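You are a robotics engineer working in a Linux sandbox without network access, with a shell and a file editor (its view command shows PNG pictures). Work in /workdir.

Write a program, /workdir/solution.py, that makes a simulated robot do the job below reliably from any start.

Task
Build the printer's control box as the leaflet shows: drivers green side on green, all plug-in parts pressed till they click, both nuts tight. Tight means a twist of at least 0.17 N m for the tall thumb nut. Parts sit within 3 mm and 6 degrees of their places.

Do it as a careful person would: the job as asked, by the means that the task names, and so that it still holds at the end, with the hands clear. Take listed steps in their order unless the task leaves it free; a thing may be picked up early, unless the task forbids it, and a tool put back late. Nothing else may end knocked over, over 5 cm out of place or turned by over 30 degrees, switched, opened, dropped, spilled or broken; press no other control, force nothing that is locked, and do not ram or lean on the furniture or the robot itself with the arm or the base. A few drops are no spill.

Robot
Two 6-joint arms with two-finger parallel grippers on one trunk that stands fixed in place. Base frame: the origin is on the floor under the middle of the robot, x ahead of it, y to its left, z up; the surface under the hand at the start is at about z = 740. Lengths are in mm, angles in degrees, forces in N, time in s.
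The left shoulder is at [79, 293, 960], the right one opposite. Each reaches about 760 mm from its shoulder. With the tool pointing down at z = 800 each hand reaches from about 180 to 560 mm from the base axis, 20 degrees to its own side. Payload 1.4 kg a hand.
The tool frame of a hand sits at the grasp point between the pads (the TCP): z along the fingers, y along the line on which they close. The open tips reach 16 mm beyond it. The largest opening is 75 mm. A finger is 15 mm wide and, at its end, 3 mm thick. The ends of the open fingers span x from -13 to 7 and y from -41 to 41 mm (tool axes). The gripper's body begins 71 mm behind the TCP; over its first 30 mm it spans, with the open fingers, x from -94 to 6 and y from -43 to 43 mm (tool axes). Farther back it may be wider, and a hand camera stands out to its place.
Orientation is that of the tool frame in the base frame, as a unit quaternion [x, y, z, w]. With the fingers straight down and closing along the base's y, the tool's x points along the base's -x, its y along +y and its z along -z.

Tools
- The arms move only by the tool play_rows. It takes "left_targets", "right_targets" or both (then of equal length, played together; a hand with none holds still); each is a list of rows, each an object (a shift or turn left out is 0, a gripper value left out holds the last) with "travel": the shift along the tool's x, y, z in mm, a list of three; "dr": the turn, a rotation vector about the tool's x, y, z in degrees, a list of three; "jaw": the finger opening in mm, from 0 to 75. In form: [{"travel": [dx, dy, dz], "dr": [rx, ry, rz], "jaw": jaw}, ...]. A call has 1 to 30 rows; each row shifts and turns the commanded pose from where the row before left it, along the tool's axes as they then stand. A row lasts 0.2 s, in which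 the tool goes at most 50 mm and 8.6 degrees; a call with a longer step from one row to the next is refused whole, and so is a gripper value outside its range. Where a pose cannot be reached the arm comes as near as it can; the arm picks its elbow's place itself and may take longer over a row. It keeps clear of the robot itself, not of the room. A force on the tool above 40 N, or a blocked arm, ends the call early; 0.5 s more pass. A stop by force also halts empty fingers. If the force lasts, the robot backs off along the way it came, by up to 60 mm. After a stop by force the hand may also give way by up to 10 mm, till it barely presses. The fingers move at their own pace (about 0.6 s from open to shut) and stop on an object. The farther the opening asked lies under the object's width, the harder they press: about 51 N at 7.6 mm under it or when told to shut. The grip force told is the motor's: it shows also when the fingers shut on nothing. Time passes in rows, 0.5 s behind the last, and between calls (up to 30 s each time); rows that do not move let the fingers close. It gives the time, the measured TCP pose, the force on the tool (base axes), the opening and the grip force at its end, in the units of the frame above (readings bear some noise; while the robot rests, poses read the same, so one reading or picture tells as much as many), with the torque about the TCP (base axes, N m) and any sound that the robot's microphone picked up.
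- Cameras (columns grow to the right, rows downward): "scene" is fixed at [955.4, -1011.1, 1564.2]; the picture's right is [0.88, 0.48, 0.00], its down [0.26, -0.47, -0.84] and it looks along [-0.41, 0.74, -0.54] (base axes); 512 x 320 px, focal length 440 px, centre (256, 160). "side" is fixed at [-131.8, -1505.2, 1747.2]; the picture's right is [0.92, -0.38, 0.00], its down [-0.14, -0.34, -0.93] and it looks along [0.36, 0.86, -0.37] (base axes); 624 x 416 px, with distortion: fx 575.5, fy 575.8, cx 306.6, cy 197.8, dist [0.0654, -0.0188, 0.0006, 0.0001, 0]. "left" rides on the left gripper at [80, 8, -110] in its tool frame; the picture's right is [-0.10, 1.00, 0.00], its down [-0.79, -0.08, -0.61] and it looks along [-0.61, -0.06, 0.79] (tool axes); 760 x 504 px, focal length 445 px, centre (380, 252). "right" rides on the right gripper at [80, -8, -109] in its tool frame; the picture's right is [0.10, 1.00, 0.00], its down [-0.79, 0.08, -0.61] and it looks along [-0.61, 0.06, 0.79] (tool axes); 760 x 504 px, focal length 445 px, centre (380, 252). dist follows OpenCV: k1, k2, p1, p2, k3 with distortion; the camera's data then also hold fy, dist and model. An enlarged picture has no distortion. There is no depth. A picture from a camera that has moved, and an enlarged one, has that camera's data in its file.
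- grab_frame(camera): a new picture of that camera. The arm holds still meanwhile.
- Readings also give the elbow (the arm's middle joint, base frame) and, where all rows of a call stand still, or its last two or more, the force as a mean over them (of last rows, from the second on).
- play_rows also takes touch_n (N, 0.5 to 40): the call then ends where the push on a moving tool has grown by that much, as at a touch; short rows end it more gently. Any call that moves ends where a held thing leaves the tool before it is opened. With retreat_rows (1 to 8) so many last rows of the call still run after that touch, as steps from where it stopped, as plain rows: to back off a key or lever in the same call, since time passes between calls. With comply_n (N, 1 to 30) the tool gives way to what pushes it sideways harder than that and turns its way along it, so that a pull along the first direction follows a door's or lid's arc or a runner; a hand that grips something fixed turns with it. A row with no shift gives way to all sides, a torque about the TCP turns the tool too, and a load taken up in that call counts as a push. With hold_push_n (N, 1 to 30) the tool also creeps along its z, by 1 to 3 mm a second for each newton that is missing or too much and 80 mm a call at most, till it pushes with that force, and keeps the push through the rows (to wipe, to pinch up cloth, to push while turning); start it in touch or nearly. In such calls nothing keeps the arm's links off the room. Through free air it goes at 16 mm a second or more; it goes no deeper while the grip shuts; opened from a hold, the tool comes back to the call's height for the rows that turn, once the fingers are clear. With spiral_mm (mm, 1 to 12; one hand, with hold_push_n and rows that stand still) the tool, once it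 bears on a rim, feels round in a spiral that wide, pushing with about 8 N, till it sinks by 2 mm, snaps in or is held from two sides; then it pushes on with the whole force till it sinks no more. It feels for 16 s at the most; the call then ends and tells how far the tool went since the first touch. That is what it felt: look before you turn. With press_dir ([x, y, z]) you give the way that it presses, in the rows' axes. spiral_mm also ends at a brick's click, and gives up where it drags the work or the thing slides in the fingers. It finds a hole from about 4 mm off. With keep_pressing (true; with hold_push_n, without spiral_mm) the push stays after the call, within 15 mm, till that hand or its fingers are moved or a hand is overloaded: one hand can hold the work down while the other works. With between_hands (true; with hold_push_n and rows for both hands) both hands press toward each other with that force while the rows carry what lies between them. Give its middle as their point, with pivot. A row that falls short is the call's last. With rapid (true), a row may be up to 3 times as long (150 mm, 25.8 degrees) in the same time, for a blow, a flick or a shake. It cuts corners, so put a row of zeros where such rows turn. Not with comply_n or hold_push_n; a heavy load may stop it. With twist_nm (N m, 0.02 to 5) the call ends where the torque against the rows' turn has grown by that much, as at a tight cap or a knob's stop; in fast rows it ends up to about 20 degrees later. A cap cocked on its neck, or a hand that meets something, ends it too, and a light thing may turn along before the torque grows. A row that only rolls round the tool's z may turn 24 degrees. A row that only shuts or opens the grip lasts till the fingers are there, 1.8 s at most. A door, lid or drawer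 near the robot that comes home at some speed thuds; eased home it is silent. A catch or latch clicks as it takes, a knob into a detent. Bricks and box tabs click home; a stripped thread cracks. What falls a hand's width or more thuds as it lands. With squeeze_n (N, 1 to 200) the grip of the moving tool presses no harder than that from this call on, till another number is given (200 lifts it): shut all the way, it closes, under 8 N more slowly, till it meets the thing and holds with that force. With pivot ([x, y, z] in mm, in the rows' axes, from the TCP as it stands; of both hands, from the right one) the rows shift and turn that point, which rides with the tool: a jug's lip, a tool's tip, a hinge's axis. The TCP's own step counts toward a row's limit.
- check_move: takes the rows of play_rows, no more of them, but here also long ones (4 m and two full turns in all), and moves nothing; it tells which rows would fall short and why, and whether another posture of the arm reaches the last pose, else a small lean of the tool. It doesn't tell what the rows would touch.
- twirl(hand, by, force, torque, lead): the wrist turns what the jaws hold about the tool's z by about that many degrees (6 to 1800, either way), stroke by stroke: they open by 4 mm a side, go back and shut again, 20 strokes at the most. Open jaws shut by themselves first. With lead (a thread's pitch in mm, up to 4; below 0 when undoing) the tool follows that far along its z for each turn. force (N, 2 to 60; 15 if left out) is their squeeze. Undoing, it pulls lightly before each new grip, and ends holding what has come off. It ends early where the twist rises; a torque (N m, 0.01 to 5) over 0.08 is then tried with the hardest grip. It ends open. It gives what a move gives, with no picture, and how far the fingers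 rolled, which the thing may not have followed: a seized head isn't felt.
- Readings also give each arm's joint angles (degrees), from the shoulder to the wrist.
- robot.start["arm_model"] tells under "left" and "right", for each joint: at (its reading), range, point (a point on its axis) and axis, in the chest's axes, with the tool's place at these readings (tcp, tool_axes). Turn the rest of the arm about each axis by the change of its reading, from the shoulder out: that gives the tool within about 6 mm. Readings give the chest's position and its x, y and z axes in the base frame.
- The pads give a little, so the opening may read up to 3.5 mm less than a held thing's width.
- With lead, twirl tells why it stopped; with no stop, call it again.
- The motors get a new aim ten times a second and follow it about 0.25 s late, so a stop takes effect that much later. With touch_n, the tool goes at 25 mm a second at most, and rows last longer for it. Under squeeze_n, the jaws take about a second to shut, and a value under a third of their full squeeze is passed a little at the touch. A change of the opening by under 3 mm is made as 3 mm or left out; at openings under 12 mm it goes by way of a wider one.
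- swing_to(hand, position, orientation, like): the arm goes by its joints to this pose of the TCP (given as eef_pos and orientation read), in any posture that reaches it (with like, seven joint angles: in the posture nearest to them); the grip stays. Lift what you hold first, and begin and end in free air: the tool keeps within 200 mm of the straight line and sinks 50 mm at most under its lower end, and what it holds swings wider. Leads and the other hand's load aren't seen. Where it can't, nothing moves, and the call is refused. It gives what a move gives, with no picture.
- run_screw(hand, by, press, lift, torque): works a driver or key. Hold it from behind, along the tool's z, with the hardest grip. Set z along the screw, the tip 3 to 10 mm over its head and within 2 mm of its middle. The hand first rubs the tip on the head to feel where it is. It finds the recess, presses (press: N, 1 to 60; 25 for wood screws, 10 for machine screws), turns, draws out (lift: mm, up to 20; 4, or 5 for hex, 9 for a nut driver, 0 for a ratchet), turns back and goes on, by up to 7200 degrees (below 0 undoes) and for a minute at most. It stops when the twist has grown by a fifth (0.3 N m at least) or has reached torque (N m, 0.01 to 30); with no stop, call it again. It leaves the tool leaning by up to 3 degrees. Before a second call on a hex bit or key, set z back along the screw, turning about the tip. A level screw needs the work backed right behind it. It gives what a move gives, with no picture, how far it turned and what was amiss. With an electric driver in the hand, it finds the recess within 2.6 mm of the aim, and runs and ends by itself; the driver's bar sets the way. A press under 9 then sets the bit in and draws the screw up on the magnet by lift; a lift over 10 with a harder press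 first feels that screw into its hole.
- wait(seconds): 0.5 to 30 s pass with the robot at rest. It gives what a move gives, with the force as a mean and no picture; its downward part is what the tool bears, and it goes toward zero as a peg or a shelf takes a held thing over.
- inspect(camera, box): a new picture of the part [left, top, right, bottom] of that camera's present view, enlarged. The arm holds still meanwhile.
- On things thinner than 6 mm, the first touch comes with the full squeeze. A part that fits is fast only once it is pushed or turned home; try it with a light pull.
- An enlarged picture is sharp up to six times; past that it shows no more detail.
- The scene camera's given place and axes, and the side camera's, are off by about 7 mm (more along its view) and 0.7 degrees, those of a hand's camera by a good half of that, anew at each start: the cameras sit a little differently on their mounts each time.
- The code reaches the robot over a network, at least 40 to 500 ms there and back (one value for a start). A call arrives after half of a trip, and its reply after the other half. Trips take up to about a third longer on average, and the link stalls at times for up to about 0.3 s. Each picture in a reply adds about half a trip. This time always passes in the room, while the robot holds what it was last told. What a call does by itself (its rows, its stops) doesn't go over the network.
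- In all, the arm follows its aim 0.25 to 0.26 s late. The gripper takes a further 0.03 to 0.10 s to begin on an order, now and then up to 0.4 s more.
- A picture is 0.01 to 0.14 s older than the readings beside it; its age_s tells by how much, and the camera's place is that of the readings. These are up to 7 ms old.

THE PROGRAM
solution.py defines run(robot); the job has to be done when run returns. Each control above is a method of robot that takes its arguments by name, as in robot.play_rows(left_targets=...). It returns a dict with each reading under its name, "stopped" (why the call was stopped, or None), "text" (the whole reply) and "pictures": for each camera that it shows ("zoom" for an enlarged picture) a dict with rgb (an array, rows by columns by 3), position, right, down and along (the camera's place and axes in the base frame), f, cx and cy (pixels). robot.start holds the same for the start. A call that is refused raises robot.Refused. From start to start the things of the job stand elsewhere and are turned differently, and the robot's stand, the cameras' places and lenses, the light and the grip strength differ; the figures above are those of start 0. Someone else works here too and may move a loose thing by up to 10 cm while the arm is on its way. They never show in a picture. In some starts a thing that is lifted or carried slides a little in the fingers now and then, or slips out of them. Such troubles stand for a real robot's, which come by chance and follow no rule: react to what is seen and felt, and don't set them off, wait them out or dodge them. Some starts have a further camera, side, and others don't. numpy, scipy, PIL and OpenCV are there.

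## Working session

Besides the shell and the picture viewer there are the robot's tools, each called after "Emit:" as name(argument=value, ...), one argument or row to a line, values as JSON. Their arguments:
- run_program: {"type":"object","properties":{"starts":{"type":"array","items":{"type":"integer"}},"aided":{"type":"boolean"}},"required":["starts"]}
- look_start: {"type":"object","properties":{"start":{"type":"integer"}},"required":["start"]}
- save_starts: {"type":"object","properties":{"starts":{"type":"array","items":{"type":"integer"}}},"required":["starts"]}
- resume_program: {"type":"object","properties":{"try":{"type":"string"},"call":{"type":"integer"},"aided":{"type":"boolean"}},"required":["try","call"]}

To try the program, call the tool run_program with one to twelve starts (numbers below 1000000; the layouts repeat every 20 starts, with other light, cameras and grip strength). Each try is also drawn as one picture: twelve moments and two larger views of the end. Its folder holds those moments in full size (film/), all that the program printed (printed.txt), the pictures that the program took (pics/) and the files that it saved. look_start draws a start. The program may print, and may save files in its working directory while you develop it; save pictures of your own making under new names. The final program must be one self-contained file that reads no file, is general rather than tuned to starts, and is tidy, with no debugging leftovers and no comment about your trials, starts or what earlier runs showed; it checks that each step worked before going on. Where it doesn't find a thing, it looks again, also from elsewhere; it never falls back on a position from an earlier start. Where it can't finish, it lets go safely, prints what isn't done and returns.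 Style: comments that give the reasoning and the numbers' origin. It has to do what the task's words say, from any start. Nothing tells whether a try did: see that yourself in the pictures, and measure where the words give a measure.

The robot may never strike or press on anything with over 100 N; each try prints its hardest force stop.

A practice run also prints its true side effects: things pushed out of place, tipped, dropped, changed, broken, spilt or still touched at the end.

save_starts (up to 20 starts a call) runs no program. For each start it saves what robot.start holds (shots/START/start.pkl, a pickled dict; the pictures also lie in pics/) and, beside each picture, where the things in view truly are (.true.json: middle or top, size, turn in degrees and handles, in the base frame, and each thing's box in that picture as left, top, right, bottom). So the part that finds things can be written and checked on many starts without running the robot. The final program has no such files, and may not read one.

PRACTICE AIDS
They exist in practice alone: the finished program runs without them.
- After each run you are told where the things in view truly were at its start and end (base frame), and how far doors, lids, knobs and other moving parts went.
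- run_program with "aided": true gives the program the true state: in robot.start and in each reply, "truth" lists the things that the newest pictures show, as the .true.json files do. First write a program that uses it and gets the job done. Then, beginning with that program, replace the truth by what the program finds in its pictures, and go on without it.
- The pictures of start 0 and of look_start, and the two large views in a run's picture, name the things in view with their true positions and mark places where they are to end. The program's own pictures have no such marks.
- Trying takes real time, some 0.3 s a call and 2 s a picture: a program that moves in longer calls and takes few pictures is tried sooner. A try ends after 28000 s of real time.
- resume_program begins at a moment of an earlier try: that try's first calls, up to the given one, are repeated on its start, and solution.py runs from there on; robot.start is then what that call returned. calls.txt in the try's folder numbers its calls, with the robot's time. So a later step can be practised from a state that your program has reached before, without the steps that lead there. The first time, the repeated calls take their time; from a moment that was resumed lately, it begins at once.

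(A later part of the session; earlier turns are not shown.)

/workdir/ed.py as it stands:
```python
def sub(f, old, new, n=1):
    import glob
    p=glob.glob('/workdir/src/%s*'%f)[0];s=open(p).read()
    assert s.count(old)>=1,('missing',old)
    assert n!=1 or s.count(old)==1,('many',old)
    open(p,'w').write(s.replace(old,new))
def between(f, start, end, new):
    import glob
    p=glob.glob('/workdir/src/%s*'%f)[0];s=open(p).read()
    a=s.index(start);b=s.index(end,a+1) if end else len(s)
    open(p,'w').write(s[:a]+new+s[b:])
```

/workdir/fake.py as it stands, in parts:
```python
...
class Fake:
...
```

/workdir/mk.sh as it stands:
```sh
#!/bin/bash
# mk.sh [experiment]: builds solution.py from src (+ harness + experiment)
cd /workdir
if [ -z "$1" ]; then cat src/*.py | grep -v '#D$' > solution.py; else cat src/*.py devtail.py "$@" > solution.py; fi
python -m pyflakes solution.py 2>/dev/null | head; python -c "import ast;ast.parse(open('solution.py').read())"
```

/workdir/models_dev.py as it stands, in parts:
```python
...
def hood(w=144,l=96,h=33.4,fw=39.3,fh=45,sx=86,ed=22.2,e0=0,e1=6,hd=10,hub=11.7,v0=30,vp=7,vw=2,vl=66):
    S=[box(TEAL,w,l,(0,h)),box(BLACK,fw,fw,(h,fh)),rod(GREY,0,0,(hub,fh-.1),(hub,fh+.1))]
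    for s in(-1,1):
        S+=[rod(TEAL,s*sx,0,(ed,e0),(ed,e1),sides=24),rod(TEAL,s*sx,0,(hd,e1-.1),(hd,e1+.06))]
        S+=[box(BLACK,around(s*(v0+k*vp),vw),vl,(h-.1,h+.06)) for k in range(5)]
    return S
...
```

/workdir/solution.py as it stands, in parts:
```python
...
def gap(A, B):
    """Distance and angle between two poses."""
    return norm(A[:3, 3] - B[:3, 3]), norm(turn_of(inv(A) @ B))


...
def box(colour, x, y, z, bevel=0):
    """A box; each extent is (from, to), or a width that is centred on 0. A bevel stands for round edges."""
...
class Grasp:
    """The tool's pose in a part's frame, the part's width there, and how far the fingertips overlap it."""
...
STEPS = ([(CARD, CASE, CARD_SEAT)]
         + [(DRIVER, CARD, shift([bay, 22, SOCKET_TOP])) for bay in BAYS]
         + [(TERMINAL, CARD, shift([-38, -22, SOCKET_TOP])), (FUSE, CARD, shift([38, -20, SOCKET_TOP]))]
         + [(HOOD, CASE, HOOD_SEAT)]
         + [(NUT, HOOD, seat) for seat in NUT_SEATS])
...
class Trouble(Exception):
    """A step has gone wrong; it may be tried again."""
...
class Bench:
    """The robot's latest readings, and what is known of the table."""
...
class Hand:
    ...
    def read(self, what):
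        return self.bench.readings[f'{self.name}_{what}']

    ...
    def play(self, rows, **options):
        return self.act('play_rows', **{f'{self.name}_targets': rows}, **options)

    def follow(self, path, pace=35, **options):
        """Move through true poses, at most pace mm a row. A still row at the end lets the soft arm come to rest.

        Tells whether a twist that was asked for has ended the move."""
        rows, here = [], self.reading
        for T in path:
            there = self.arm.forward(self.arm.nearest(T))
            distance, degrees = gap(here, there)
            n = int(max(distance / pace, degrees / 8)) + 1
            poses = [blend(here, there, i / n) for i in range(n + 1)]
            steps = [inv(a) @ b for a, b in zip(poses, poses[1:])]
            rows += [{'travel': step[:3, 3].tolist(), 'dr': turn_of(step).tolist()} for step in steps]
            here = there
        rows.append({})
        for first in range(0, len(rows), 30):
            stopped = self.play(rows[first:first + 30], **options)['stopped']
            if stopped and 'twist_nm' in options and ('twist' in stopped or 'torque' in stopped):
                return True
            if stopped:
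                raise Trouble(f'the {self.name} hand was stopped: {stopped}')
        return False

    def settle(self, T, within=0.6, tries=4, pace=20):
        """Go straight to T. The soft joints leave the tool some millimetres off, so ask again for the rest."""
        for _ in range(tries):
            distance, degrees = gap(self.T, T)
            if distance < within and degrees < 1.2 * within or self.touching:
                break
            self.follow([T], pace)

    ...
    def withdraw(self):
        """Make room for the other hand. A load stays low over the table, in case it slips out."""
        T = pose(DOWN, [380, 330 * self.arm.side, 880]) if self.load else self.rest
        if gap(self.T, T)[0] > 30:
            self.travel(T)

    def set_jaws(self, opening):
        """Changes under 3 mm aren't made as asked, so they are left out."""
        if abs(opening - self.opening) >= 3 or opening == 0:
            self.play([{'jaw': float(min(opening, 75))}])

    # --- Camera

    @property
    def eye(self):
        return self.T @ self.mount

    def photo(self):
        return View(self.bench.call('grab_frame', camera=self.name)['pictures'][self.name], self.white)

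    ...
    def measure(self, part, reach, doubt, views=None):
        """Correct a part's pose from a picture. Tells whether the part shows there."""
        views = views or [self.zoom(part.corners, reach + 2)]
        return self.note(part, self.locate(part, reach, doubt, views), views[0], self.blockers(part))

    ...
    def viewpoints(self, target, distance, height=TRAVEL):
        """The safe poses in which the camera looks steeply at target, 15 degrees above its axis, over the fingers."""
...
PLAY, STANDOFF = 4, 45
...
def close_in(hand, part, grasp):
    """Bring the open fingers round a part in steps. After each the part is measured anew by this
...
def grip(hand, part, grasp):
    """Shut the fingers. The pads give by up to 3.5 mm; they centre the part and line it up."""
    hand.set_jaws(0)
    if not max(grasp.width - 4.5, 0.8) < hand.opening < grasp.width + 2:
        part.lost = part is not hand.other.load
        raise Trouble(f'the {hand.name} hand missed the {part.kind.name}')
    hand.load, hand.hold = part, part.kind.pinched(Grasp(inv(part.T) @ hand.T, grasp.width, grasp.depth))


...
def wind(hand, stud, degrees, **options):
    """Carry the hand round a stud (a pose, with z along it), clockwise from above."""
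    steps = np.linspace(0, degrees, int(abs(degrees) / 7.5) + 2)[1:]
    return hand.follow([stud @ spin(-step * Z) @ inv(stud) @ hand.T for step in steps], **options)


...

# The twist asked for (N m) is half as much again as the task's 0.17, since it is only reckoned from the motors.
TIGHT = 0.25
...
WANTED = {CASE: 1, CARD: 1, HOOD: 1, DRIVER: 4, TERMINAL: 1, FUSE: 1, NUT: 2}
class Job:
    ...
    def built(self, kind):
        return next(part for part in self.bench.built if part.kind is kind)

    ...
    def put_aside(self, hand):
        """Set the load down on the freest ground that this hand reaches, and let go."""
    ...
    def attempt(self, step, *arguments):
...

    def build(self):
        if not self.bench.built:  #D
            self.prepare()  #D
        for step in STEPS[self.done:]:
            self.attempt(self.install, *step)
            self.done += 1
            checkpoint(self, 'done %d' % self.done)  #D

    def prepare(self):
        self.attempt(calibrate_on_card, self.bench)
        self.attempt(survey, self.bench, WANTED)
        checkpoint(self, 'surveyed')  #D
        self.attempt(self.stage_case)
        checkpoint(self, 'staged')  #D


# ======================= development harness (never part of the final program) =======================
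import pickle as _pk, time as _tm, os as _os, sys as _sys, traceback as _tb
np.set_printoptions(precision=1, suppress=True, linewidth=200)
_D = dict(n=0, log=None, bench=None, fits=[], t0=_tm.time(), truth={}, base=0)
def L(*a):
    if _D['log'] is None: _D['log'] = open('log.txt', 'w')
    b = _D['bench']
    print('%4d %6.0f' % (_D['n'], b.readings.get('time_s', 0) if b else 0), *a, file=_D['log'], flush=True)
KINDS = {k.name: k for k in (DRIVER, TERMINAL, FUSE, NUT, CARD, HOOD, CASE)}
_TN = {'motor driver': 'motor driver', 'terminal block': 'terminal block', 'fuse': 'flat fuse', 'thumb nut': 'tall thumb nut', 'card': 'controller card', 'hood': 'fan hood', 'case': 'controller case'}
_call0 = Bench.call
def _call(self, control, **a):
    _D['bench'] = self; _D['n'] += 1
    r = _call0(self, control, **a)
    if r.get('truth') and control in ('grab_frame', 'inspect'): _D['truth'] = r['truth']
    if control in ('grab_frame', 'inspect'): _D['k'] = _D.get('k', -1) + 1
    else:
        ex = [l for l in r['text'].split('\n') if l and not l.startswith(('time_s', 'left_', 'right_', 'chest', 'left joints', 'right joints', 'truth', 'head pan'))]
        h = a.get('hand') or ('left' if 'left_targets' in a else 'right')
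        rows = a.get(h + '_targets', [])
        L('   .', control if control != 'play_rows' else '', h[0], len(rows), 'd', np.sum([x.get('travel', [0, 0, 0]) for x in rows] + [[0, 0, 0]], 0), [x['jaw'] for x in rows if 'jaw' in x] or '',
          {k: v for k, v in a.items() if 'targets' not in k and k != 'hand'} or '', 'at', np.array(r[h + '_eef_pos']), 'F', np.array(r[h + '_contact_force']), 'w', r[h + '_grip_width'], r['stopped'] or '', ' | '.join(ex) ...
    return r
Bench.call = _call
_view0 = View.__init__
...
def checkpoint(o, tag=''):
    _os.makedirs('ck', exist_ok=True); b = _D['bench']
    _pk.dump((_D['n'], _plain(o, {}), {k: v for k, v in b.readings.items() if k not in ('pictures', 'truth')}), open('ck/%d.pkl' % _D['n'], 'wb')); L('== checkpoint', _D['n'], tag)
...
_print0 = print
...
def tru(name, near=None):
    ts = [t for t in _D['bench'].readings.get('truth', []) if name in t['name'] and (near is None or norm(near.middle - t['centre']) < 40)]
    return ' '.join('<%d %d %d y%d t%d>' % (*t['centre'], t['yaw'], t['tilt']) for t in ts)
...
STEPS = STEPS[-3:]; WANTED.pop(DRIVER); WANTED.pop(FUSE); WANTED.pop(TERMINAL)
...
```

```bash
cd /workdir; cat > /tmp/e.py <<'EOF'
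from ed import *
sub('60', "and ('twist' in stopped or 'torque' in stopped):", "and 'torque' in stopped:")
between('60', "    def set_jaws", "    # --- Camera", '''    def set_jaws(self, opening):
        """Changes under 3 mm aren't made as asked, so they are left out."""
        if abs(opening - self.opening) >= 3:
            self.play([{'jaw': float(min(opening, 75))}])

    def shut(self, squeeze=200):
        self.play([{'jaw': 0}], squeeze_n=squeeze)

''')
sub('85', "hand.set_jaws(0)", "hand.shut()", 3)
between('85', "# The twist asked for", None, '''# Squeeze (N) and twist (N m) for a nut. While it runs freely the squeeze is light, since a hard one rocks the
# box. The last twist is half as much again as the task's 0.17, since it is only reckoned from the motors.
RUNNING, TIGHTENING = (14, 0.1), (200, 0.26)


def screw_down(hand, nut, hood, seat, grasp, stroke):
    """Turn the nut stroke by stroke until it is down, and then until two strokes running end at the full twist.

    The fingers go by the hood, which shows far better than the nut between them. The nut is down after
    6 turns; 10 leave room for slip.
    """
    opening, down, stops = 40, False, 0
    close_in(hand, hood, Grasp(grasp, opening - 2 * PLAY, 6))
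    for turned in range(stroke, 10 * 360, stroke):
        squeeze, twist = TIGHTENING if down else RUNNING
        hand.shut(squeeze)
        if abs(hand.opening - 23) > 4:
            hand.set_jaws(opening)
            hand.bench.built.remove(nut)
            nut.lost = True
            raise Trouble('the nut is not on its stud')
        start = hand.T
        try:
            stopped = wind(hand, hood.T @ seat, stroke, twist_nm=twist)
            L('stroke', down, stopped, '%.0f' % gap(start, hand.T)[1], 'w', hand.opening, 'at', (inv(hood.T @ seat) @ hand.T)[:3, 3], 'F', np.array(hand.read('contact_force')), 'Tq', np.array(hand.read('ft_torque')) * 100, tru('nut', nut), tru('case'))  #D
        finally:
            hand.set_jaws(opening)
        stops = stops + 1 if down and stopped else 0
        down = down or stopped or turned > 6 * 360
        if stops == 2:
            return
        wind(hand, hood.T @ seat, -gap(start, hand.T)[1])
        if not hand.measure(hood, 8, (4, 2)):
            hood.lost = True
            raise Trouble('the box has moved')
        hand.settle(hood.T @ grasp, 1.2, tries=2)
    raise Trouble('the nut does not come tight')
''')
between('90', "    def build(self)", None, '''    def prepare(self):
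        self.attempt(calibrate_on_card, self.bench)
        self.attempt(survey, self.bench, WANTED)
        checkpoint(self, 'surveyed')  #D
        self.attempt(self.stage_case)
        checkpoint(self, 'staged')  #D

    def build(self):
        for step in STEPS[self.done:]:
            self.attempt(self.install, *step)
            self.done += 1
            checkpoint(self, 'done %d' % self.done)  #D

    def clear_hands(self):
        for hand in self.bench.hands:
            with contextlib.suppress(Trouble):
                if hand.load:
                    self.put_aside(hand)
                hand.withdraw()


def run(robot):
    job = Job(robot)
    try:
        job.prepare()
        job.build()
        print('The control box is built.')
    except Trouble as trouble:
        print(f'Stopped: {trouble}. Not done: {", ".join(kind.name for kind, _, _ in STEPS[job.done:])}.')
    finally:
        job.clear_hands()
''')
EOF
python /tmp/e.py
cat > ex/j1.py <<'EOF'
class Late(BaseException): pass
class TooLate(BaseException): pass
REAL, PER = 6600, 900
_call1 = Bench.call
def _call2(self, control, **a):
    if _tm.time() - _D['t0'] > REAL and not _D.get('over'): _D['over'] = True; raise TooLate
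    if self.readings['time_s'] > _D.get('limit', 1e9): _D['limit'] = 1e9; raise Late
    return _call1(self, control, **a)
Bench.call = _call2
_att = Job.attempt
def _att2(self, step, *a):
    _D['limit'] = self.bench.readings['time_s'] + PER
    try: return _att(self, step, *a)
    except (Late, Exception) as e:
        L('SKIP', repr(e), _tb.format_exc() if not isinstance(e, (Late, Trouble)) else ''); _print0('SKIP', self.done, repr(e)[:80])
        if step.__name__ != 'install' or not a[0].small: raise TooLate
        _D['limit'] = 1e9; self.clear_hands(); b = self.bench
        for p in b.built: p.lost = False
        b.parts = [p for p in b.parts if not p.lost]
    finally: _D['limit'] = 1e9
Job.attempt = _att2
def print(*a):
    if str(a[0]).startswith('Trouble'): _D['tr'] = _D.get('tr', 0) + 1
    else: _print0(*a)
_run0 = run
def run(robot):
    _D['robot'] = robot
    try: _run0(robot)
    except TooLate: _print0('cut')
    _print0('troubles', _D.get('tr', 0), 'real', round(_tm.time() - _D['t0']), 'cpu', round(_tm.process_time()))
EOF
./mk.sh ex/j1.py; python - <<'EOF'
import os; os.makedirs('/tmp/fk',exist_ok=True); os.chdir('/tmp/fk')
from fake import Fake
G={};exec(open('/workdir/solution.py').read(),G);G['Job'].TRIES=1
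r=Fake(G);b=G['Bench'](r);G['_D']['robot']=r
h=b.hands[0];h.shut();h.withdraw();G['wind'](h,h.T,60,hold_push_n=3,press_dir=h.downward);print('ok',len(h.viewpoints(G['np'].array([200,300,750.]),370,130)),len(b.hands[1].viewpoints(G['np'].array([205,-243,750.]),370,130)))
EOF
```

```text
Traceback (most recent call last):
  File "<stdin>", line 5, in <module>
  File "<string>", line 1060, in shut
  File "<string>", line 988, in play
  File "<string>", line 980, in act
  File "<string>", line 2210, in _call2
  File "<string>", line 2106, in _call
  File "<string>", line 2093, in L
TypeError: print() got an unexpected keyword argument 'file'
```

Emit:
run_program(
  starts=[0,1,2,3,4,5,6,8,10,12,15,18],
  aided=true,
)

```text
start 0: the program crashed; ended at 5 s after 2 calls; force stops 0; side effects: none; picture: runs/021_start0/film.png
truly, at the start (base frame, mm): controller case middle [560.0, 50.0, 754.0], turned -90.0 degrees; controller card middle [543.0, -188.0, 760.0], turned -13.0 degrees; fan hood middle [494.0, 377.0, 768.0], turned -105.0 degrees; motor driver middle [449.0, -290.0, 757.0], turned -75.0 degrees; motor driver middle [406.0, -347.0, 757.0], turned -7.0 degrees; motor driver middle [450.0, -318.0, 757.0], turned 61.0 degrees; motor driver middle [572.0, -282.0, 748.0], turned -150.0 degrees; flat fuse middle [362.0, -220.0, 749.0], turned -52.0 degrees; terminal block middle [401.0, -269.0, 757.0], turned -86.0 degrees; tall thumb nut middle [506.0, 180.0, 754.0], turned -73.0 degrees; tall thumb nut middle [353.0, 366.0, 756.0], turned 106.0 degrees; fan hood board middle [439.0, 330.0, 743.0], turned -90.0 degrees; circuit parts board middle [459.0, -235.0, 747.0], turned -86.0 degrees
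truly, at the end (base frame, mm): controller case middle [560.0, 50.0, 754.0], turned -90.0 degrees; controller card middle [543.0, -188.0, 760.0], turned -13.0 degrees; fan hood middle [494.0, 377.0, 768.0], turned -105.0 degrees; motor driver middle [449.0, -290.0, 757.0], turned -75.0 degrees; motor driver middle [406.0, -347.0, 757.0], turned -7.0 degrees; motor driver middle [450.0, -318.0, 757.0], turned 61.0 degrees; motor driver middle [572.0, -282.0, 748.0], turned -150.0 degrees; flat fuse middle [362.0, -220.0, 749.0], turned -52.0 degrees; terminal block middle [401.0, -269.0, 757.0], turned -86.0 degrees; tall thumb nut middle [506.0, 180.0, 754.0], turned -73.0 degrees; tall thumb nut middle [353.0, 366.0, 756.0], turned 106.0 degrees; fan hood board middle [439.0, 330.0, 743.0], turned -90.0 degrees; circuit parts board middle [459.0, -235.0, 747.0], turned -86.0 degrees
e'

During handling of the above exception, another exception occurred:

Traceback (most recent call last):
  File "solution.py", line 2230, in run
    try: _run0(robot)
         ~~~~~^^^^^^^
  File "solution.py", line 2083, in run
    job.clear_hands()
    ~~~~~~~~~~~~~~~^^
  File "solution.py", line 2071, in clear_hands
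    hand.withdraw()
    ~~~~~~~~~~~~~^^
  File "solution.py", line 1052, in withdraw
    self.travel(T)
    ~~~~~~~~~~~^^^
  File "solution.py", line 1046, in travel
    self.follow(best[1] + [T])
    ~~~~~~~~~~~^^^^^^^^^^^^^^^
  File "solution.py", line 1005, in follow
    stopped = self.play(rows[first:first + 30], **options)['stopped']
              ~~~~~~~~~^^^^^^^^^^^^^^^^^^^^^^^^^^^^^^^^^^^
  File "solution.py", line 988, in play
    return self.act('play_rows', **{f'{self.name}_targets': rows}, **options)
           ~~~~~~~~^^^^^^^^^^^^^^^^^^^^^^^^^^^^^^^^^^^^^^^^^^^^^^^^^^^^^^^^^^
  File "solution.py", line 980, in act
    reply = self.bench.call(control, **arguments)
  File "solution.py", line 2210, in _call2
    return _call1(self, control, **a)
  File "solution.py", line 2106, in _call
    L('   .', control if control != 'play_rows' else '', h[0], len(rows), 'd', np.sum([x.get('travel', [0, 0, 0]) for x in rows] + [[0, 0, 0]], 0), [x['jaw'] for x in rows if 'jaw' in x] or '',
    ~^^^^^^^^^^^^^^^^^^^^^^^^^^^^^^^^^^^^^^^^^^^^^^^^^^^^^^^^^^^^^^^^^^^^^^^^^^^^^^^^^^^^^^^^^^^^^^^^^^^^^^^^^^^^^^^^^^^^^^^^^^^^^^^^^^^^^^^^^^^^^^^^^^^^^^^^^^^^^^^^^^^^^^^^^^^^^^^^^^^^^^^^^^^^
  File "solution.py", line 2093, in L
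    print('%4d %6.0f' % (_D['n'], b.readings.get('time_s', 0) if b else 0), *a, file=_D['log'], flush=True)
    ~~~~~^^^^^^^^^^^^^^^^^^^^^^^^^^^^^^^^^^^^^^^^^^^^^^^^^^^^^^^^^^^^^^^^^^^^^^^^^^^^^^^^^^^^^^^^^^^^^^^^^^
TypeError: print() got an unexpected keyword argument 'file'

start 1: the program crashed; ended at 6 s after 2 calls; force stops 0; side effects: none; picture: runs/021_start1/film.png
truly, at the start (base frame, mm): controller case middle [533.0, 95.0, 754.0], turned 83.0 degrees; controller card middle [558.0, -97.0, 759.0], turned -170.0 degrees; fan hood middle [476.0, 491.0, 768.0], turned 131.0 degrees; motor driver middle [416.0, -279.0, 754.0], turned -150.0 degrees; motor driver middle [432.0, -310.0, 754.0], turned 79.0 degrees; motor driver middle [500.0, -238.0, 758.0], turned -147.0 degrees; motor driver middle [416.0, -222.0, 754.0], turned -168.0 degrees; flat fuse middle [509.0, -336.0, 745.0], turned 12.0 degrees; terminal block middle [570.0, -310.0, 745.0], turned -15.0 degrees; tall thumb nut middle [469.0, 335.0, 756.0], turned -82.0 degrees; tall thumb nut middle [435.0, 254.0, 756.0], turned 26.0 degrees; fan hood board middle [438.0, 378.0, 743.0], turned -92.0 degrees; circuit parts board middle [460.0, -180.0, 747.0], turned -90.0 degrees; orange t-shirt middle [661.0, -472.0, 776.0], its own corners (two of the hem, then the upper outer ends) [[665.0, -551.0, 745.0], [657.0, -479.0, 745.0], [759.0, -423.0, 745.0], [584.0, -527.0, 745.0]], the middle of its top edge [683.0, -388.0, 749.0], 21% lying open; laundry bin middle [670.0, -475.0, 782.0], turned 0.0 degrees
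truly, at the end (base frame, mm): controller case middle [533.0, 95.0, 754.0], turned 83.0 degrees; controller card middle [558.0, -97.0, 759.0], turned -170.0 degrees; fan hood middle [476.0, 491.0, 768.0], turned 131.0 degrees; motor driver middle [416.0, -279.0, 754.0], turned -150.0 degrees; motor driver middle [432.0, -310.0, 754.0], turned 79.0 degrees; motor driver middle [500.0, -238.0, 758.0], turned -147.0 degrees; motor driver middle [416.0, -222.0, 754.0], turned -168.0 degrees; flat fuse middle [509.0, -336.0, 745.0], turned 12.0 degrees; terminal block middle [570.0, -310.0, 745.0], turned -15.0 degrees; tall thumb nut middle [469.0, 335.0, 756.0], turned -82.0 degrees; tall thumb nut middle [435.0, 254.0, 756.0], turned 26.0 degrees; fan hood board middle [438.0, 378.0, 743.0], turned -92.0 degrees; circuit parts board middle [460.0, -180.0, 747.0], turned -90.0 degrees; orange t-shirt middle [661.0, -472.0, 776.0], its own corners (two of the hem, then the upper outer ends) [[665.0, -551.0, 745.0], [657.0, -479.0, 745.0], [759.0, -423.0, 745.0], [584.0, -527.0, 745.0]], the middle of its top edge [683.0, -388.0, 749.0], 21% lying open; laundry bin middle [670.0, -475.0, 782.0], turned 0.0 degrees
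e'

During handling of the above exception, another exception occurred:

Traceback (most recent call last):
  File "solution.py", line 2230, in run
    try: _run0(robot)
         ~~~~~^^^^^^^
  File "solution.py", line 2083, in run
    job.clear_hands()
    ~~~~~~~~~~~~~~~^^
  File "solution.py", line 2071, in clear_hands
    hand.withdraw()
    ~~~~~~~~~~~~~^^
  File "solution.py", line 1052, in withdraw
    self.travel(T)
    ~~~~~~~~~~~^^^
  File "solution.py", line 1046, in travel
    self.follow(best[1] + [T])
    ~~~~~~~~~~~^^^^^^^^^^^^^^^
  File "solution.py", line 1005, in follow
    stopped = self.play(rows[first:first + 30], **options)['stopped']
              ~~~~~~~~~^^^^^^^^^^^^^^^^^^^^^^^^^^^^^^^^^^^
  File "solution.py", line 988, in play
    return self.act('play_rows', **{f'{self.name}_targets': rows}, **options)
           ~~~~~~~~^^^^^^^^^^^^^^^^^^^^^^^^^^^^^^^^^^^^^^^^^^^^^^^^^^^^^^^^^^
  File "solution.py", line 980, in act
    reply = self.bench.call(control, **arguments)
  File "solution.py", line 2210, in _call2
    return _call1(self, control, **a)
  File "solution.py", line 2106, in _call
    L('   .', control if control != 'play_rows' else '', h[0], len(rows), 'd', np.sum([x.get('travel', [0, 0, 0]) for x in rows] + [[0, 0, 0]], 0), [x['jaw'] for x in rows if 'jaw' in x] or '',
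    ~^^^^^^^^^^^^^^^^^^^^^^^^^^^^^^^^^^^^^^^^^^^^^^^^^^^^^^^^^^^^^^^^^^^^^^^^^^^^^^^^^^^^^^^^^^^^^^^^^^^^^^^^^^^^^^^^^^^^^^^^^^^^^^^^^^^^^^^^^^^^^^^^^^^^^^^^^^^^^^^^^^^^^^^^^^^^^^^^^^^^^^^^^^^^
  File "solution.py", line 2093, in L
    print('%4d %6.0f' % (_D['n'], b.readings.get('time_s', 0) if b else 0), *a, file=_D['log'], flush=True)
    ~~~~~^^^^^^^^^^^^^^^^^^^^^^^^^^^^^^^^^^^^^^^^^^^^^^^^^^^^^^^^^^^^^^^^^^^^^^^^^^^^^^^^^^^^^^^^^^^^^^^^^^
TypeError: print() got an unexpected keyword argument 'file'

start 2: the program crashed; ended at 5 s after 2 calls; force stops 0; side effects: none; picture: runs/021_start2/film.png
truly, at the start (base frame, mm): controller case middle [454.0, 158.0, 754.0], turned -168.0 degrees; controller card middle [464.0, -9.0, 762.0], turned 37.0 degrees; fan hood middle [429.0, 502.0, 768.0], turned 84.0 degrees; motor driver middle [475.0, -168.0, 758.0], turned 50.0 degrees; motor driver middle [396.0, -258.0, 755.0], turned 159.0 degrees; motor driver middle [385.0, -230.0, 757.0], turned -13.0 degrees; motor driver middle [408.0, -214.0, 756.0], turned -179.0 degrees; flat fuse middle [347.0, -121.0, 749.0], turned -12.0 degrees; terminal block middle [350.0, -163.0, 757.0], turned -87.0 degrees; tall thumb nut middle [271.0, 316.0, 753.0], turned -165.0 degrees; tall thumb nut middle [370.0, 321.0, 756.0], turned -39.0 degrees; fan hood board middle [362.0, 412.0, 743.0], turned -87.0 degrees; orange t-shirt middle [611.0, -422.0, 776.0], its own corners (two of the hem, then the upper outer ends) [[616.0, -501.0, 745.0], [607.0, -429.0, 745.0], [709.0, -372.0, 745.0], [534.0, -477.0, 745.0]], the middle of its top edge [634.0, -338.0, 749.0], 21% lying open; circuit parts board middle [408.0, -130.0, 747.0], turned -87.0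 degrees; laundry bin middle [620.0, -425.0, 782.0], turned 0.0 degrees
truly, at the end (base frame, mm): controller case middle [454.0, 158.0, 754.0], turned -168.0 degrees; controller card middle [464.0, -9.0, 762.0], turned 37.0 degrees; fan hood middle [429.0, 502.0, 768.0], turned 84.0 degrees; motor driver middle [475.0, -168.0, 758.0], turned 50.0 degrees; motor driver middle [396.0, -258.0, 755.0], turned 159.0 degrees; motor driver middle [385.0, -230.0, 757.0], turned -13.0 degrees; motor driver middle [408.0, -214.0, 756.0], turned -179.0 degrees; flat fuse middle [347.0, -121.0, 749.0], turned -12.0 degrees; terminal block middle [350.0, -163.0, 757.0], turned -87.0 degrees; tall thumb nut middle [271.0, 316.0, 753.0], turned -165.0 degrees; tall thumb nut middle [370.0, 321.0, 756.0], turned -39.0 degrees; fan hood board middle [362.0, 412.0, 743.0], turned -87.0 degrees; orange t-shirt middle [611.0, -422.0, 776.0], its own corners (two of the hem, then the upper outer ends) [[616.0, -501.0, 745.0], [607.0, -429.0, 745.0], [709.0, -372.0, 745.0], [534.0, -477.0, 745.0]], the middle of its top edge [634.0, -338.0, 749.0], 21% lying open; circuit parts board middle [408.0, -130.0, 747.0], turned -87.0 degrees; laundry bin middle [620.0, -425.0, 782.0], turned 0.0 degrees
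e'

During handling of the above exception, another exception occurred:

Traceback (most recent call last):
  File "solution.py", line 2230, in run
    try: _run0(robot)
         ~~~~~^^^^^^^
  File "solution.py", line 2083, in run
    job.clear_hands()
    ~~~~~~~~~~~~~~~^^
  File "solution.py", line 2071, in clear_hands
    hand.withdraw()
    ~~~~~~~~~~~~~^^
  File "solution.py", line 1052, in withdraw
    self.travel(T)
    ~~~~~~~~~~~^^^
  File "solution.py", line 1046, in travel
    self.follow(best[1] + [T])
    ~~~~~~~~~~~^^^^^^^^^^^^^^^
  File "solution.py", line 1005, in follow
    stopped = self.play(rows[first:first + 30], **options)['stopped']
              ~~~~~~~~~^^^^^^^^^^^^^^^^^^^^^^^^^^^^^^^^^^^
  File "solution.py", line 988, in play
    return self.act('play_rows', **{f'{self.name}_targets': rows}, **options)
           ~~~~~~~~^^^^^^^^^^^^^^^^^^^^^^^^^^^^^^^^^^^^^^^^^^^^^^^^^^^^^^^^^^
  File "solution.py", line 980, in act
    reply = self.bench.call(control, **arguments)
  File "solution.py", line 2210, in _call2
    return _call1(self, control, **a)
  File "solution.py", line 2106, in _call
    L('   .', control if control != 'play_rows' else '', h[0], len(rows), 'd', np.sum([x.get('travel', [0, 0, 0]) for x in rows] + [[0, 0, 0]], 0), [x['jaw'] for x in rows if 'jaw' in x] or '',
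    ~^^^^^^^^^^^^^^^^^^^^^^^^^^^^^^^^^^^^^^^^^^^^^^^^^^^^^^^^^^^^^^^^^^^^^^^^^^^^^^^^^^^^^^^^^^^^^^^^^^^^^^^^^^^^^^^^^^^^^^^^^^^^^^^^^^^^^^^^^^^^^^^^^^^^^^^^^^^^^^^^^^^^^^^^^^^^^^^^^^^^^^^^^^^^
  File "solution.py", line 2093, in L
    print('%4d %6.0f' % (_D['n'], b.readings.get('time_s', 0) if b else 0), *a, file=_D['log'], flush=True)
    ~~~~~^^^^^^^^^^^^^^^^^^^^^^^^^^^^^^^^^^^^^^^^^^^^^^^^^^^^^^^^^^^^^^^^^^^^^^^^^^^^^^^^^^^^^^^^^^^^^^^^^^
TypeError: print() got an unexpected keyword argument 'file'

start 3: the program crashed; ended at 7 s after 2 calls; force stops 0; side effects: none; picture: runs/021_start3/film.png
truly, at the start (base frame, mm): controller case middle [504.0, 47.0, 754.0], turned -177.0 degrees; controller card middle [466.0, -130.0, 764.0], turned -107.0 degrees; fan hood middle [411.0, 410.0, 768.0], turned 61.0 degrees; motor driver middle [421.0, -258.0, 757.0], turned -55.0 degrees; motor driver middle [366.0, -318.0, 754.0], turned -41.0 degrees; motor driver middle [392.0, -345.0, 757.0], turned 118.0 degrees; motor driver middle [349.0, -259.0, 748.0], turned -123.0 degrees; flat fuse middle [346.0, -223.0, 743.0], turned 80.0 degrees; terminal block middle [569.0, -249.0, 745.0], turned 94.0 degrees; tall thumb nut middle [344.0, 191.0, 753.0], turned 162.0 degrees; tall thumb nut middle [431.0, 224.0, 756.0], turned 116.0 degrees; circuit parts board middle [460.0, -230.0, 747.0], turned -90.0 degrees; fan hood board middle [441.0, 321.0, 743.0], turned -90.0 degrees
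truly, at the end (base frame, mm): controller case middle [504.0, 47.0, 754.0], turned -177.0 degrees; controller card middle [466.0, -130.0, 764.0], turned -107.0 degrees; fan hood middle [411.0, 410.0, 768.0], turned 61.0 degrees; motor driver middle [421.0, -258.0, 757.0], turned -55.0 degrees; motor driver middle [366.0, -318.0, 754.0], turned -41.0 degrees; motor driver middle [392.0, -345.0, 757.0], turned 118.0 degrees; motor driver middle [349.0, -259.0, 748.0], turned -123.0 degrees; flat fuse middle [346.0, -223.0, 743.0], turned 80.0 degrees; terminal block middle [569.0, -249.0, 745.0], turned 94.0 degrees; tall thumb nut middle [344.0, 191.0, 753.0], turned 162.0 degrees; tall thumb nut middle [431.0, 224.0, 756.0], turned 116.0 degrees; fan hood board middle [441.0, 321.0, 743.0], turned -90.0 degrees; circuit parts board middle [460.0, -230.0, 747.0], turned -90.0 degrees
e'

During handling of the above exception, another exception occurred:

Traceback (most recent call last):
  File "solution.py", line 2230, in run
    try: _run0(robot)
         ~~~~~^^^^^^^
  File "solution.py", line 2083, in run
    job.clear_hands()
    ~~~~~~~~~~~~~~~^^
  File "solution.py", line 2071, in clear_hands
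    hand.withdraw()
    ~~~~~~~~~~~~~^^
  File "solution.py", line 1052, in withdraw
    self.travel(T)
    ~~~~~~~~~~~^^^
  File "solution.py", line 1046, in travel
    self.follow(best[1] + [T])
    ~~~~~~~~~~~^^^^^^^^^^^^^^^
  File "solution.py", line 1005, in follow
    stopped = self.play(rows[first:first + 30], **options)['stopped']
              ~~~~~~~~~^^^^^^^^^^^^^^^^^^^^^^^^^^^^^^^^^^^
  File "solution.py", line 988, in play
    return self.act('play_rows', **{f'{self.name}_targets': rows}, **options)
           ~~~~~~~~^^^^^^^^^^^^^^^^^^^^^^^^^^^^^^^^^^^^^^^^^^^^^^^^^^^^^^^^^^
  File "solution.py", line 980, in act
    reply = self.bench.call(control, **arguments)
  File "solution.py", line 2210, in _call2
    return _call1(self, control, **a)
  File "solution.py", line 2106, in _call
    L('   .', control if control != 'play_rows' else '', h[0], len(rows), 'd', np.sum([x.get('travel', [0, 0, 0]) for x in rows] + [[0, 0, 0]], 0), [x['jaw'] for x in rows if 'jaw' in x] or '',
    ~^^^^^^^^^^^^^^^^^^^^^^^^^^^^^^^^^^^^^^^^^^^^^^^^^^^^^^^^^^^^^^^^^^^^^^^^^^^^^^^^^^^^^^^^^^^^^^^^^^^^^^^^^^^^^^^^^^^^^^^^^^^^^^^^^^^^^^^^^^^^^^^^^^^^^^^^^^^^^^^^^^^^^^^^^^^^^^^^^^^^^^^^^^^^
  File "solution.py", line 2093, in L
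    print('%4d %6.0f' % (_D['n'], b.readings.get('time_s', 0) if b else 0), *a, file=_D['log'], flush=True)
    ~~~~~^^^^^^^^^^^^^^^^^^^^^^^^^^^^^^^^^^^^^^^^^^^^^^^^^^^^^^^^^^^^^^^^^^^^^^^^^^^^^^^^^^^^^^^^^^^^^^^^^^
TypeError: print() got an unexpected keyword argument 'file'

start 4: the program crashed; ended at 4 s after 2 calls; force stops 0; side effects: none; picture: runs/021_start4/film.png
truly, at the start (base frame, mm): controller case middle [600.0, 153.0, 754.0], turned 88.0 degrees; controller card middle [549.0, -67.0, 759.0], turned -84.0 degrees; fan hood middle [529.0, 503.0, 768.0], turned -101.0 degrees; motor driver middle [448.0, -149.0, 755.0], turned 164.0 degrees; motor driver middle [389.0, -218.0, 757.0], turned -1.0 degrees; motor driver middle [448.0, -229.0, 757.0], turned 6.0 degrees; motor driver middle [343.0, -194.0, 748.0], turned -108.0 degrees; flat fuse middle [380.0, -32.0, 749.0], turned 109.0 degrees; terminal block middle [570.0, -180.0, 745.0], turned 177.0 degrees; tall thumb nut middle [469.0, 311.0, 756.0], turned 70.0 degrees; tall thumb nut middle [422.0, 546.0, 756.0], turned -146.0 degrees; fan hood board middle [485.0, 447.0, 743.0], turned -101.0 degrees; circuit parts board middle [460.0, -130.0, 747.0], turned -90.0 degrees; orange t-shirt middle [661.0, -422.0, 776.0], its own corners (two of the hem, then the upper outer ends) [[666.0, -501.0, 745.0], [657.0, -429.0, 745.0], [759.0, -372.0, 745.0], [584.0, -477.0, 745.0]], the middle of its top edge [684.0, -338.0, 749.0], 21% lying open; laundry bin middle [670.0, -425.0, 782.0], turned 0.0 degrees
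truly, at the end (base frame, mm): controller case middle [600.0, 153.0, 754.0], turned 88.0 degrees; controller card middle [549.0, -67.0, 759.0], turned -84.0 degrees; fan hood middle [529.0, 503.0, 768.0], turned -101.0 degrees; motor driver middle [448.0, -149.0, 755.0], turned 164.0 degrees; motor driver middle [389.0, -218.0, 757.0], turned -1.0 degrees; motor driver middle [448.0, -229.0, 757.0], turned 6.0 degrees; motor driver middle [343.0, -194.0, 748.0], turned -108.0 degrees; flat fuse middle [380.0, -32.0, 749.0], turned 109.0 degrees; terminal block middle [570.0, -180.0, 745.0], turned 177.0 degrees; tall thumb nut middle [469.0, 311.0, 756.0], turned 70.0 degrees; tall thumb nut middle [422.0, 546.0, 756.0], turned -146.0 degrees; fan hood board middle [485.0, 447.0, 743.0], turned -101.0 degrees; circuit parts board middle [460.0, -130.0, 747.0], turned -90.0 degrees
e'

During handling of the above exception, another exception occurred:

Traceback (most recent call last):
  File "solution.py", line 2230, in run
    try: _run0(robot)
         ~~~~~^^^^^^^
  File "solution.py", line 2083, in run
    job.clear_hands()
    ~~~~~~~~~~~~~~~^^
  File "solution.py", line 2071, in clear_hands
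    hand.withdraw()
    ~~~~~~~~~~~~~^^
  File "solution.py", line 1052, in withdraw
    self.travel(T)
    ~~~~~~~~~~~^^^
  File "solution.py", line 1046, in travel
    self.follow(best[1] + [T])
    ~~~~~~~~~~~^^^^^^^^^^^^^^^
  File "solution.py", line 1005, in follow
    stopped = self.play(rows[first:first + 30], **options)['stopped']
              ~~~~~~~~~^^^^^^^^^^^^^^^^^^^^^^^^^^^^^^^^^^^
  File "solution.py", line 988, in play
    return self.act('play_rows', **{f'{self.name}_targets': rows}, **options)
           ~~~~~~~~^^^^^^^^^^^^^^^^^^^^^^^^^^^^^^^^^^^^^^^^^^^^^^^^^^^^^^^^^^
  File "solution.py", line 980, in act
    reply = self.bench.call(control, **arguments)
  File "solution.py", line 2210, in _call2
    return _call1(self, control, **a)
  File "solution.py", line 2106, in _call
    L('   .', control if control != 'play_rows' else '', h[0], len(rows), 'd', np.sum([x.get('travel', [0, 0, 0]) for x in rows] + [[0, 0, 0]], 0), [x['jaw'] for x in rows if 'jaw' in x] or '',
    ~^^^^^^^^^^^^^^^^^^^^^^^^^^^^^^^^^^^^^^^^^^^^^^^^^^^^^^^^^^^^^^^^^^^^^^^^^^^^^^^^^^^^^^^^^^^^^^^^^^^^^^^^^^^^^^^^^^^^^^^^^^^^^^^^^^^^^^^^^^^^^^^^^^^^^^^^^^^^^^^^^^^^^^^^^^^^^^^^^^^^^^^^^^^^
  File "solution.py", line 2093, in L
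    print('%4d %6.0f' % (_D['n'], b.readings.get('time_s', 0) if b else 0), *a, file=_D['log'], flush=True)
    ~~~~~^^^^^^^^^^^^^^^^^^^^^^^^^^^^^^^^^^^^^^^^^^^^^^^^^^^^^^^^^^^^^^^^^^^^^^^^^^^^^^^^^^^^^^^^^^^^^^^^^^
TypeError: print() got an unexpected keyword argument 'file'

start 5: the program crashed; ended at 5 s after 2 calls; force stops 0; side effects: none; picture: runs/021_start5/film.png
truly, at the start (base frame, mm): controller case middle [574.0, 154.0, 754.0], turned -162.0 degrees; controller card middle [611.0, -59.0, 760.0], turned -29.0 degrees; fan hood middle [519.0, 481.0, 768.0], turned -105.0 degrees; motor driver middle [420.0, -262.0, 751.0], turned -148.0 degrees; motor driver middle [449.0, -199.0, 757.0], turned 161.0 degrees; motor driver middle [481.0, -263.0, 757.0], turned -149.0 degrees; motor driver middle [610.0, -204.0, 758.0], turned 104.0 degrees; flat fuse middle [422.0, -8.0, 749.0], turned 121.0 degrees; terminal block middle [489.0, -133.0, 751.0], turned -166.0 degrees; tall thumb nut middle [560.0, 311.0, 756.0], turned 28.0 degrees; tall thumb nut middle [427.0, 286.0, 752.0], turned -7.0 degrees; fan hood board middle [499.0, 433.0, 743.0], turned -87.0 degrees; circuit parts board middle [525.0, -128.0, 747.0], turned -87.0 degrees
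truly, at the end (base frame, mm): controller case middle [574.0, 154.0, 754.0], turned -162.0 degrees; controller card middle [611.0, -59.0, 760.0], turned -29.0 degrees; fan hood middle [519.0, 481.0, 768.0], turned -105.0 degrees; motor driver middle [420.0, -262.0, 751.0], turned -148.0 degrees; motor driver middle [449.0, -199.0, 757.0], turned 161.0 degrees; motor driver middle [481.0, -263.0, 757.0], turned -149.0 degrees; motor driver middle [610.0, -204.0, 758.0], turned 104.0 degrees; flat fuse middle [422.0, -8.0, 749.0], turned 121.0 degrees; terminal block middle [489.0, -133.0, 751.0], turned -166.0 degrees; tall thumb nut middle [560.0, 311.0, 756.0], turned 28.0 degrees; tall thumb nut middle [427.0, 286.0, 752.0], turned -7.0 degrees; fan hood board middle [499.0, 433.0, 743.0], turned -87.0 degrees
e'

During handling of the above exception, another exception occurred:

Traceback (most recent call last):
  File "solution.py", line 2230, in run
    try: _run0(robot)
         ~~~~~^^^^^^^
  File "solution.py", line 2083, in run
    job.clear_hands()
    ~~~~~~~~~~~~~~~^^
  File "solution.py", line 2071, in clear_hands
    hand.withdraw()
    ~~~~~~~~~~~~~^^
  File "solution.py", line 1052, in withdraw
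    self.travel(T)
    ~~~~~~~~~~~^^^
  File "solution.py", line 1046, in travel
    self.follow(best[1] + [T])
    ~~~~~~~~~~~^^^^^^^^^^^^^^^
  File "solution.py", line 1005, in follow
    stopped = self.play(rows[first:first + 30], **options)['stopped']
              ~~~~~~~~~^^^^^^^^^^^^^^^^^^^^^^^^^^^^^^^^^^^
  File "solution.py", line 988, in play
    return self.act('play_rows', **{f'{self.name}_targets': rows}, **options)
           ~~~~~~~~^^^^^^^^^^^^^^^^^^^^^^^^^^^^^^^^^^^^^^^^^^^^^^^^^^^^^^^^^^
  File "solution.py", line 980, in act
    reply = self.bench.call(control, **arguments)
  File "solution.py", line 2210, in _call2
    return _call1(self, control, **a)
  File "solution.py", line 2106, in _call
    L('   .', control if control != 'play_rows' else '', h[0], len(rows), 'd', np.sum([x.get('travel', [0, 0, 0]) for x in rows] + [[0, 0, 0]], 0), [x['jaw'] for x in rows if 'jaw' in x] or '',
    ~^^^^^^^^^^^^^^^^^^^^^^^^^^^^^^^^^^^^^^^^^^^^^^^^^^^^^^^^^^^^^^^^^^^^^^^^^^^^^^^^^^^^^^^^^^^^^^^^^^^^^^^^^^^^^^^^^^^^^^^^^^^^^^^^^^^^^^^^^^^^^^^^^^^^^^^^^^^^^^^^^^^^^^^^^^^^^^^^^^^^^^^^^^^^
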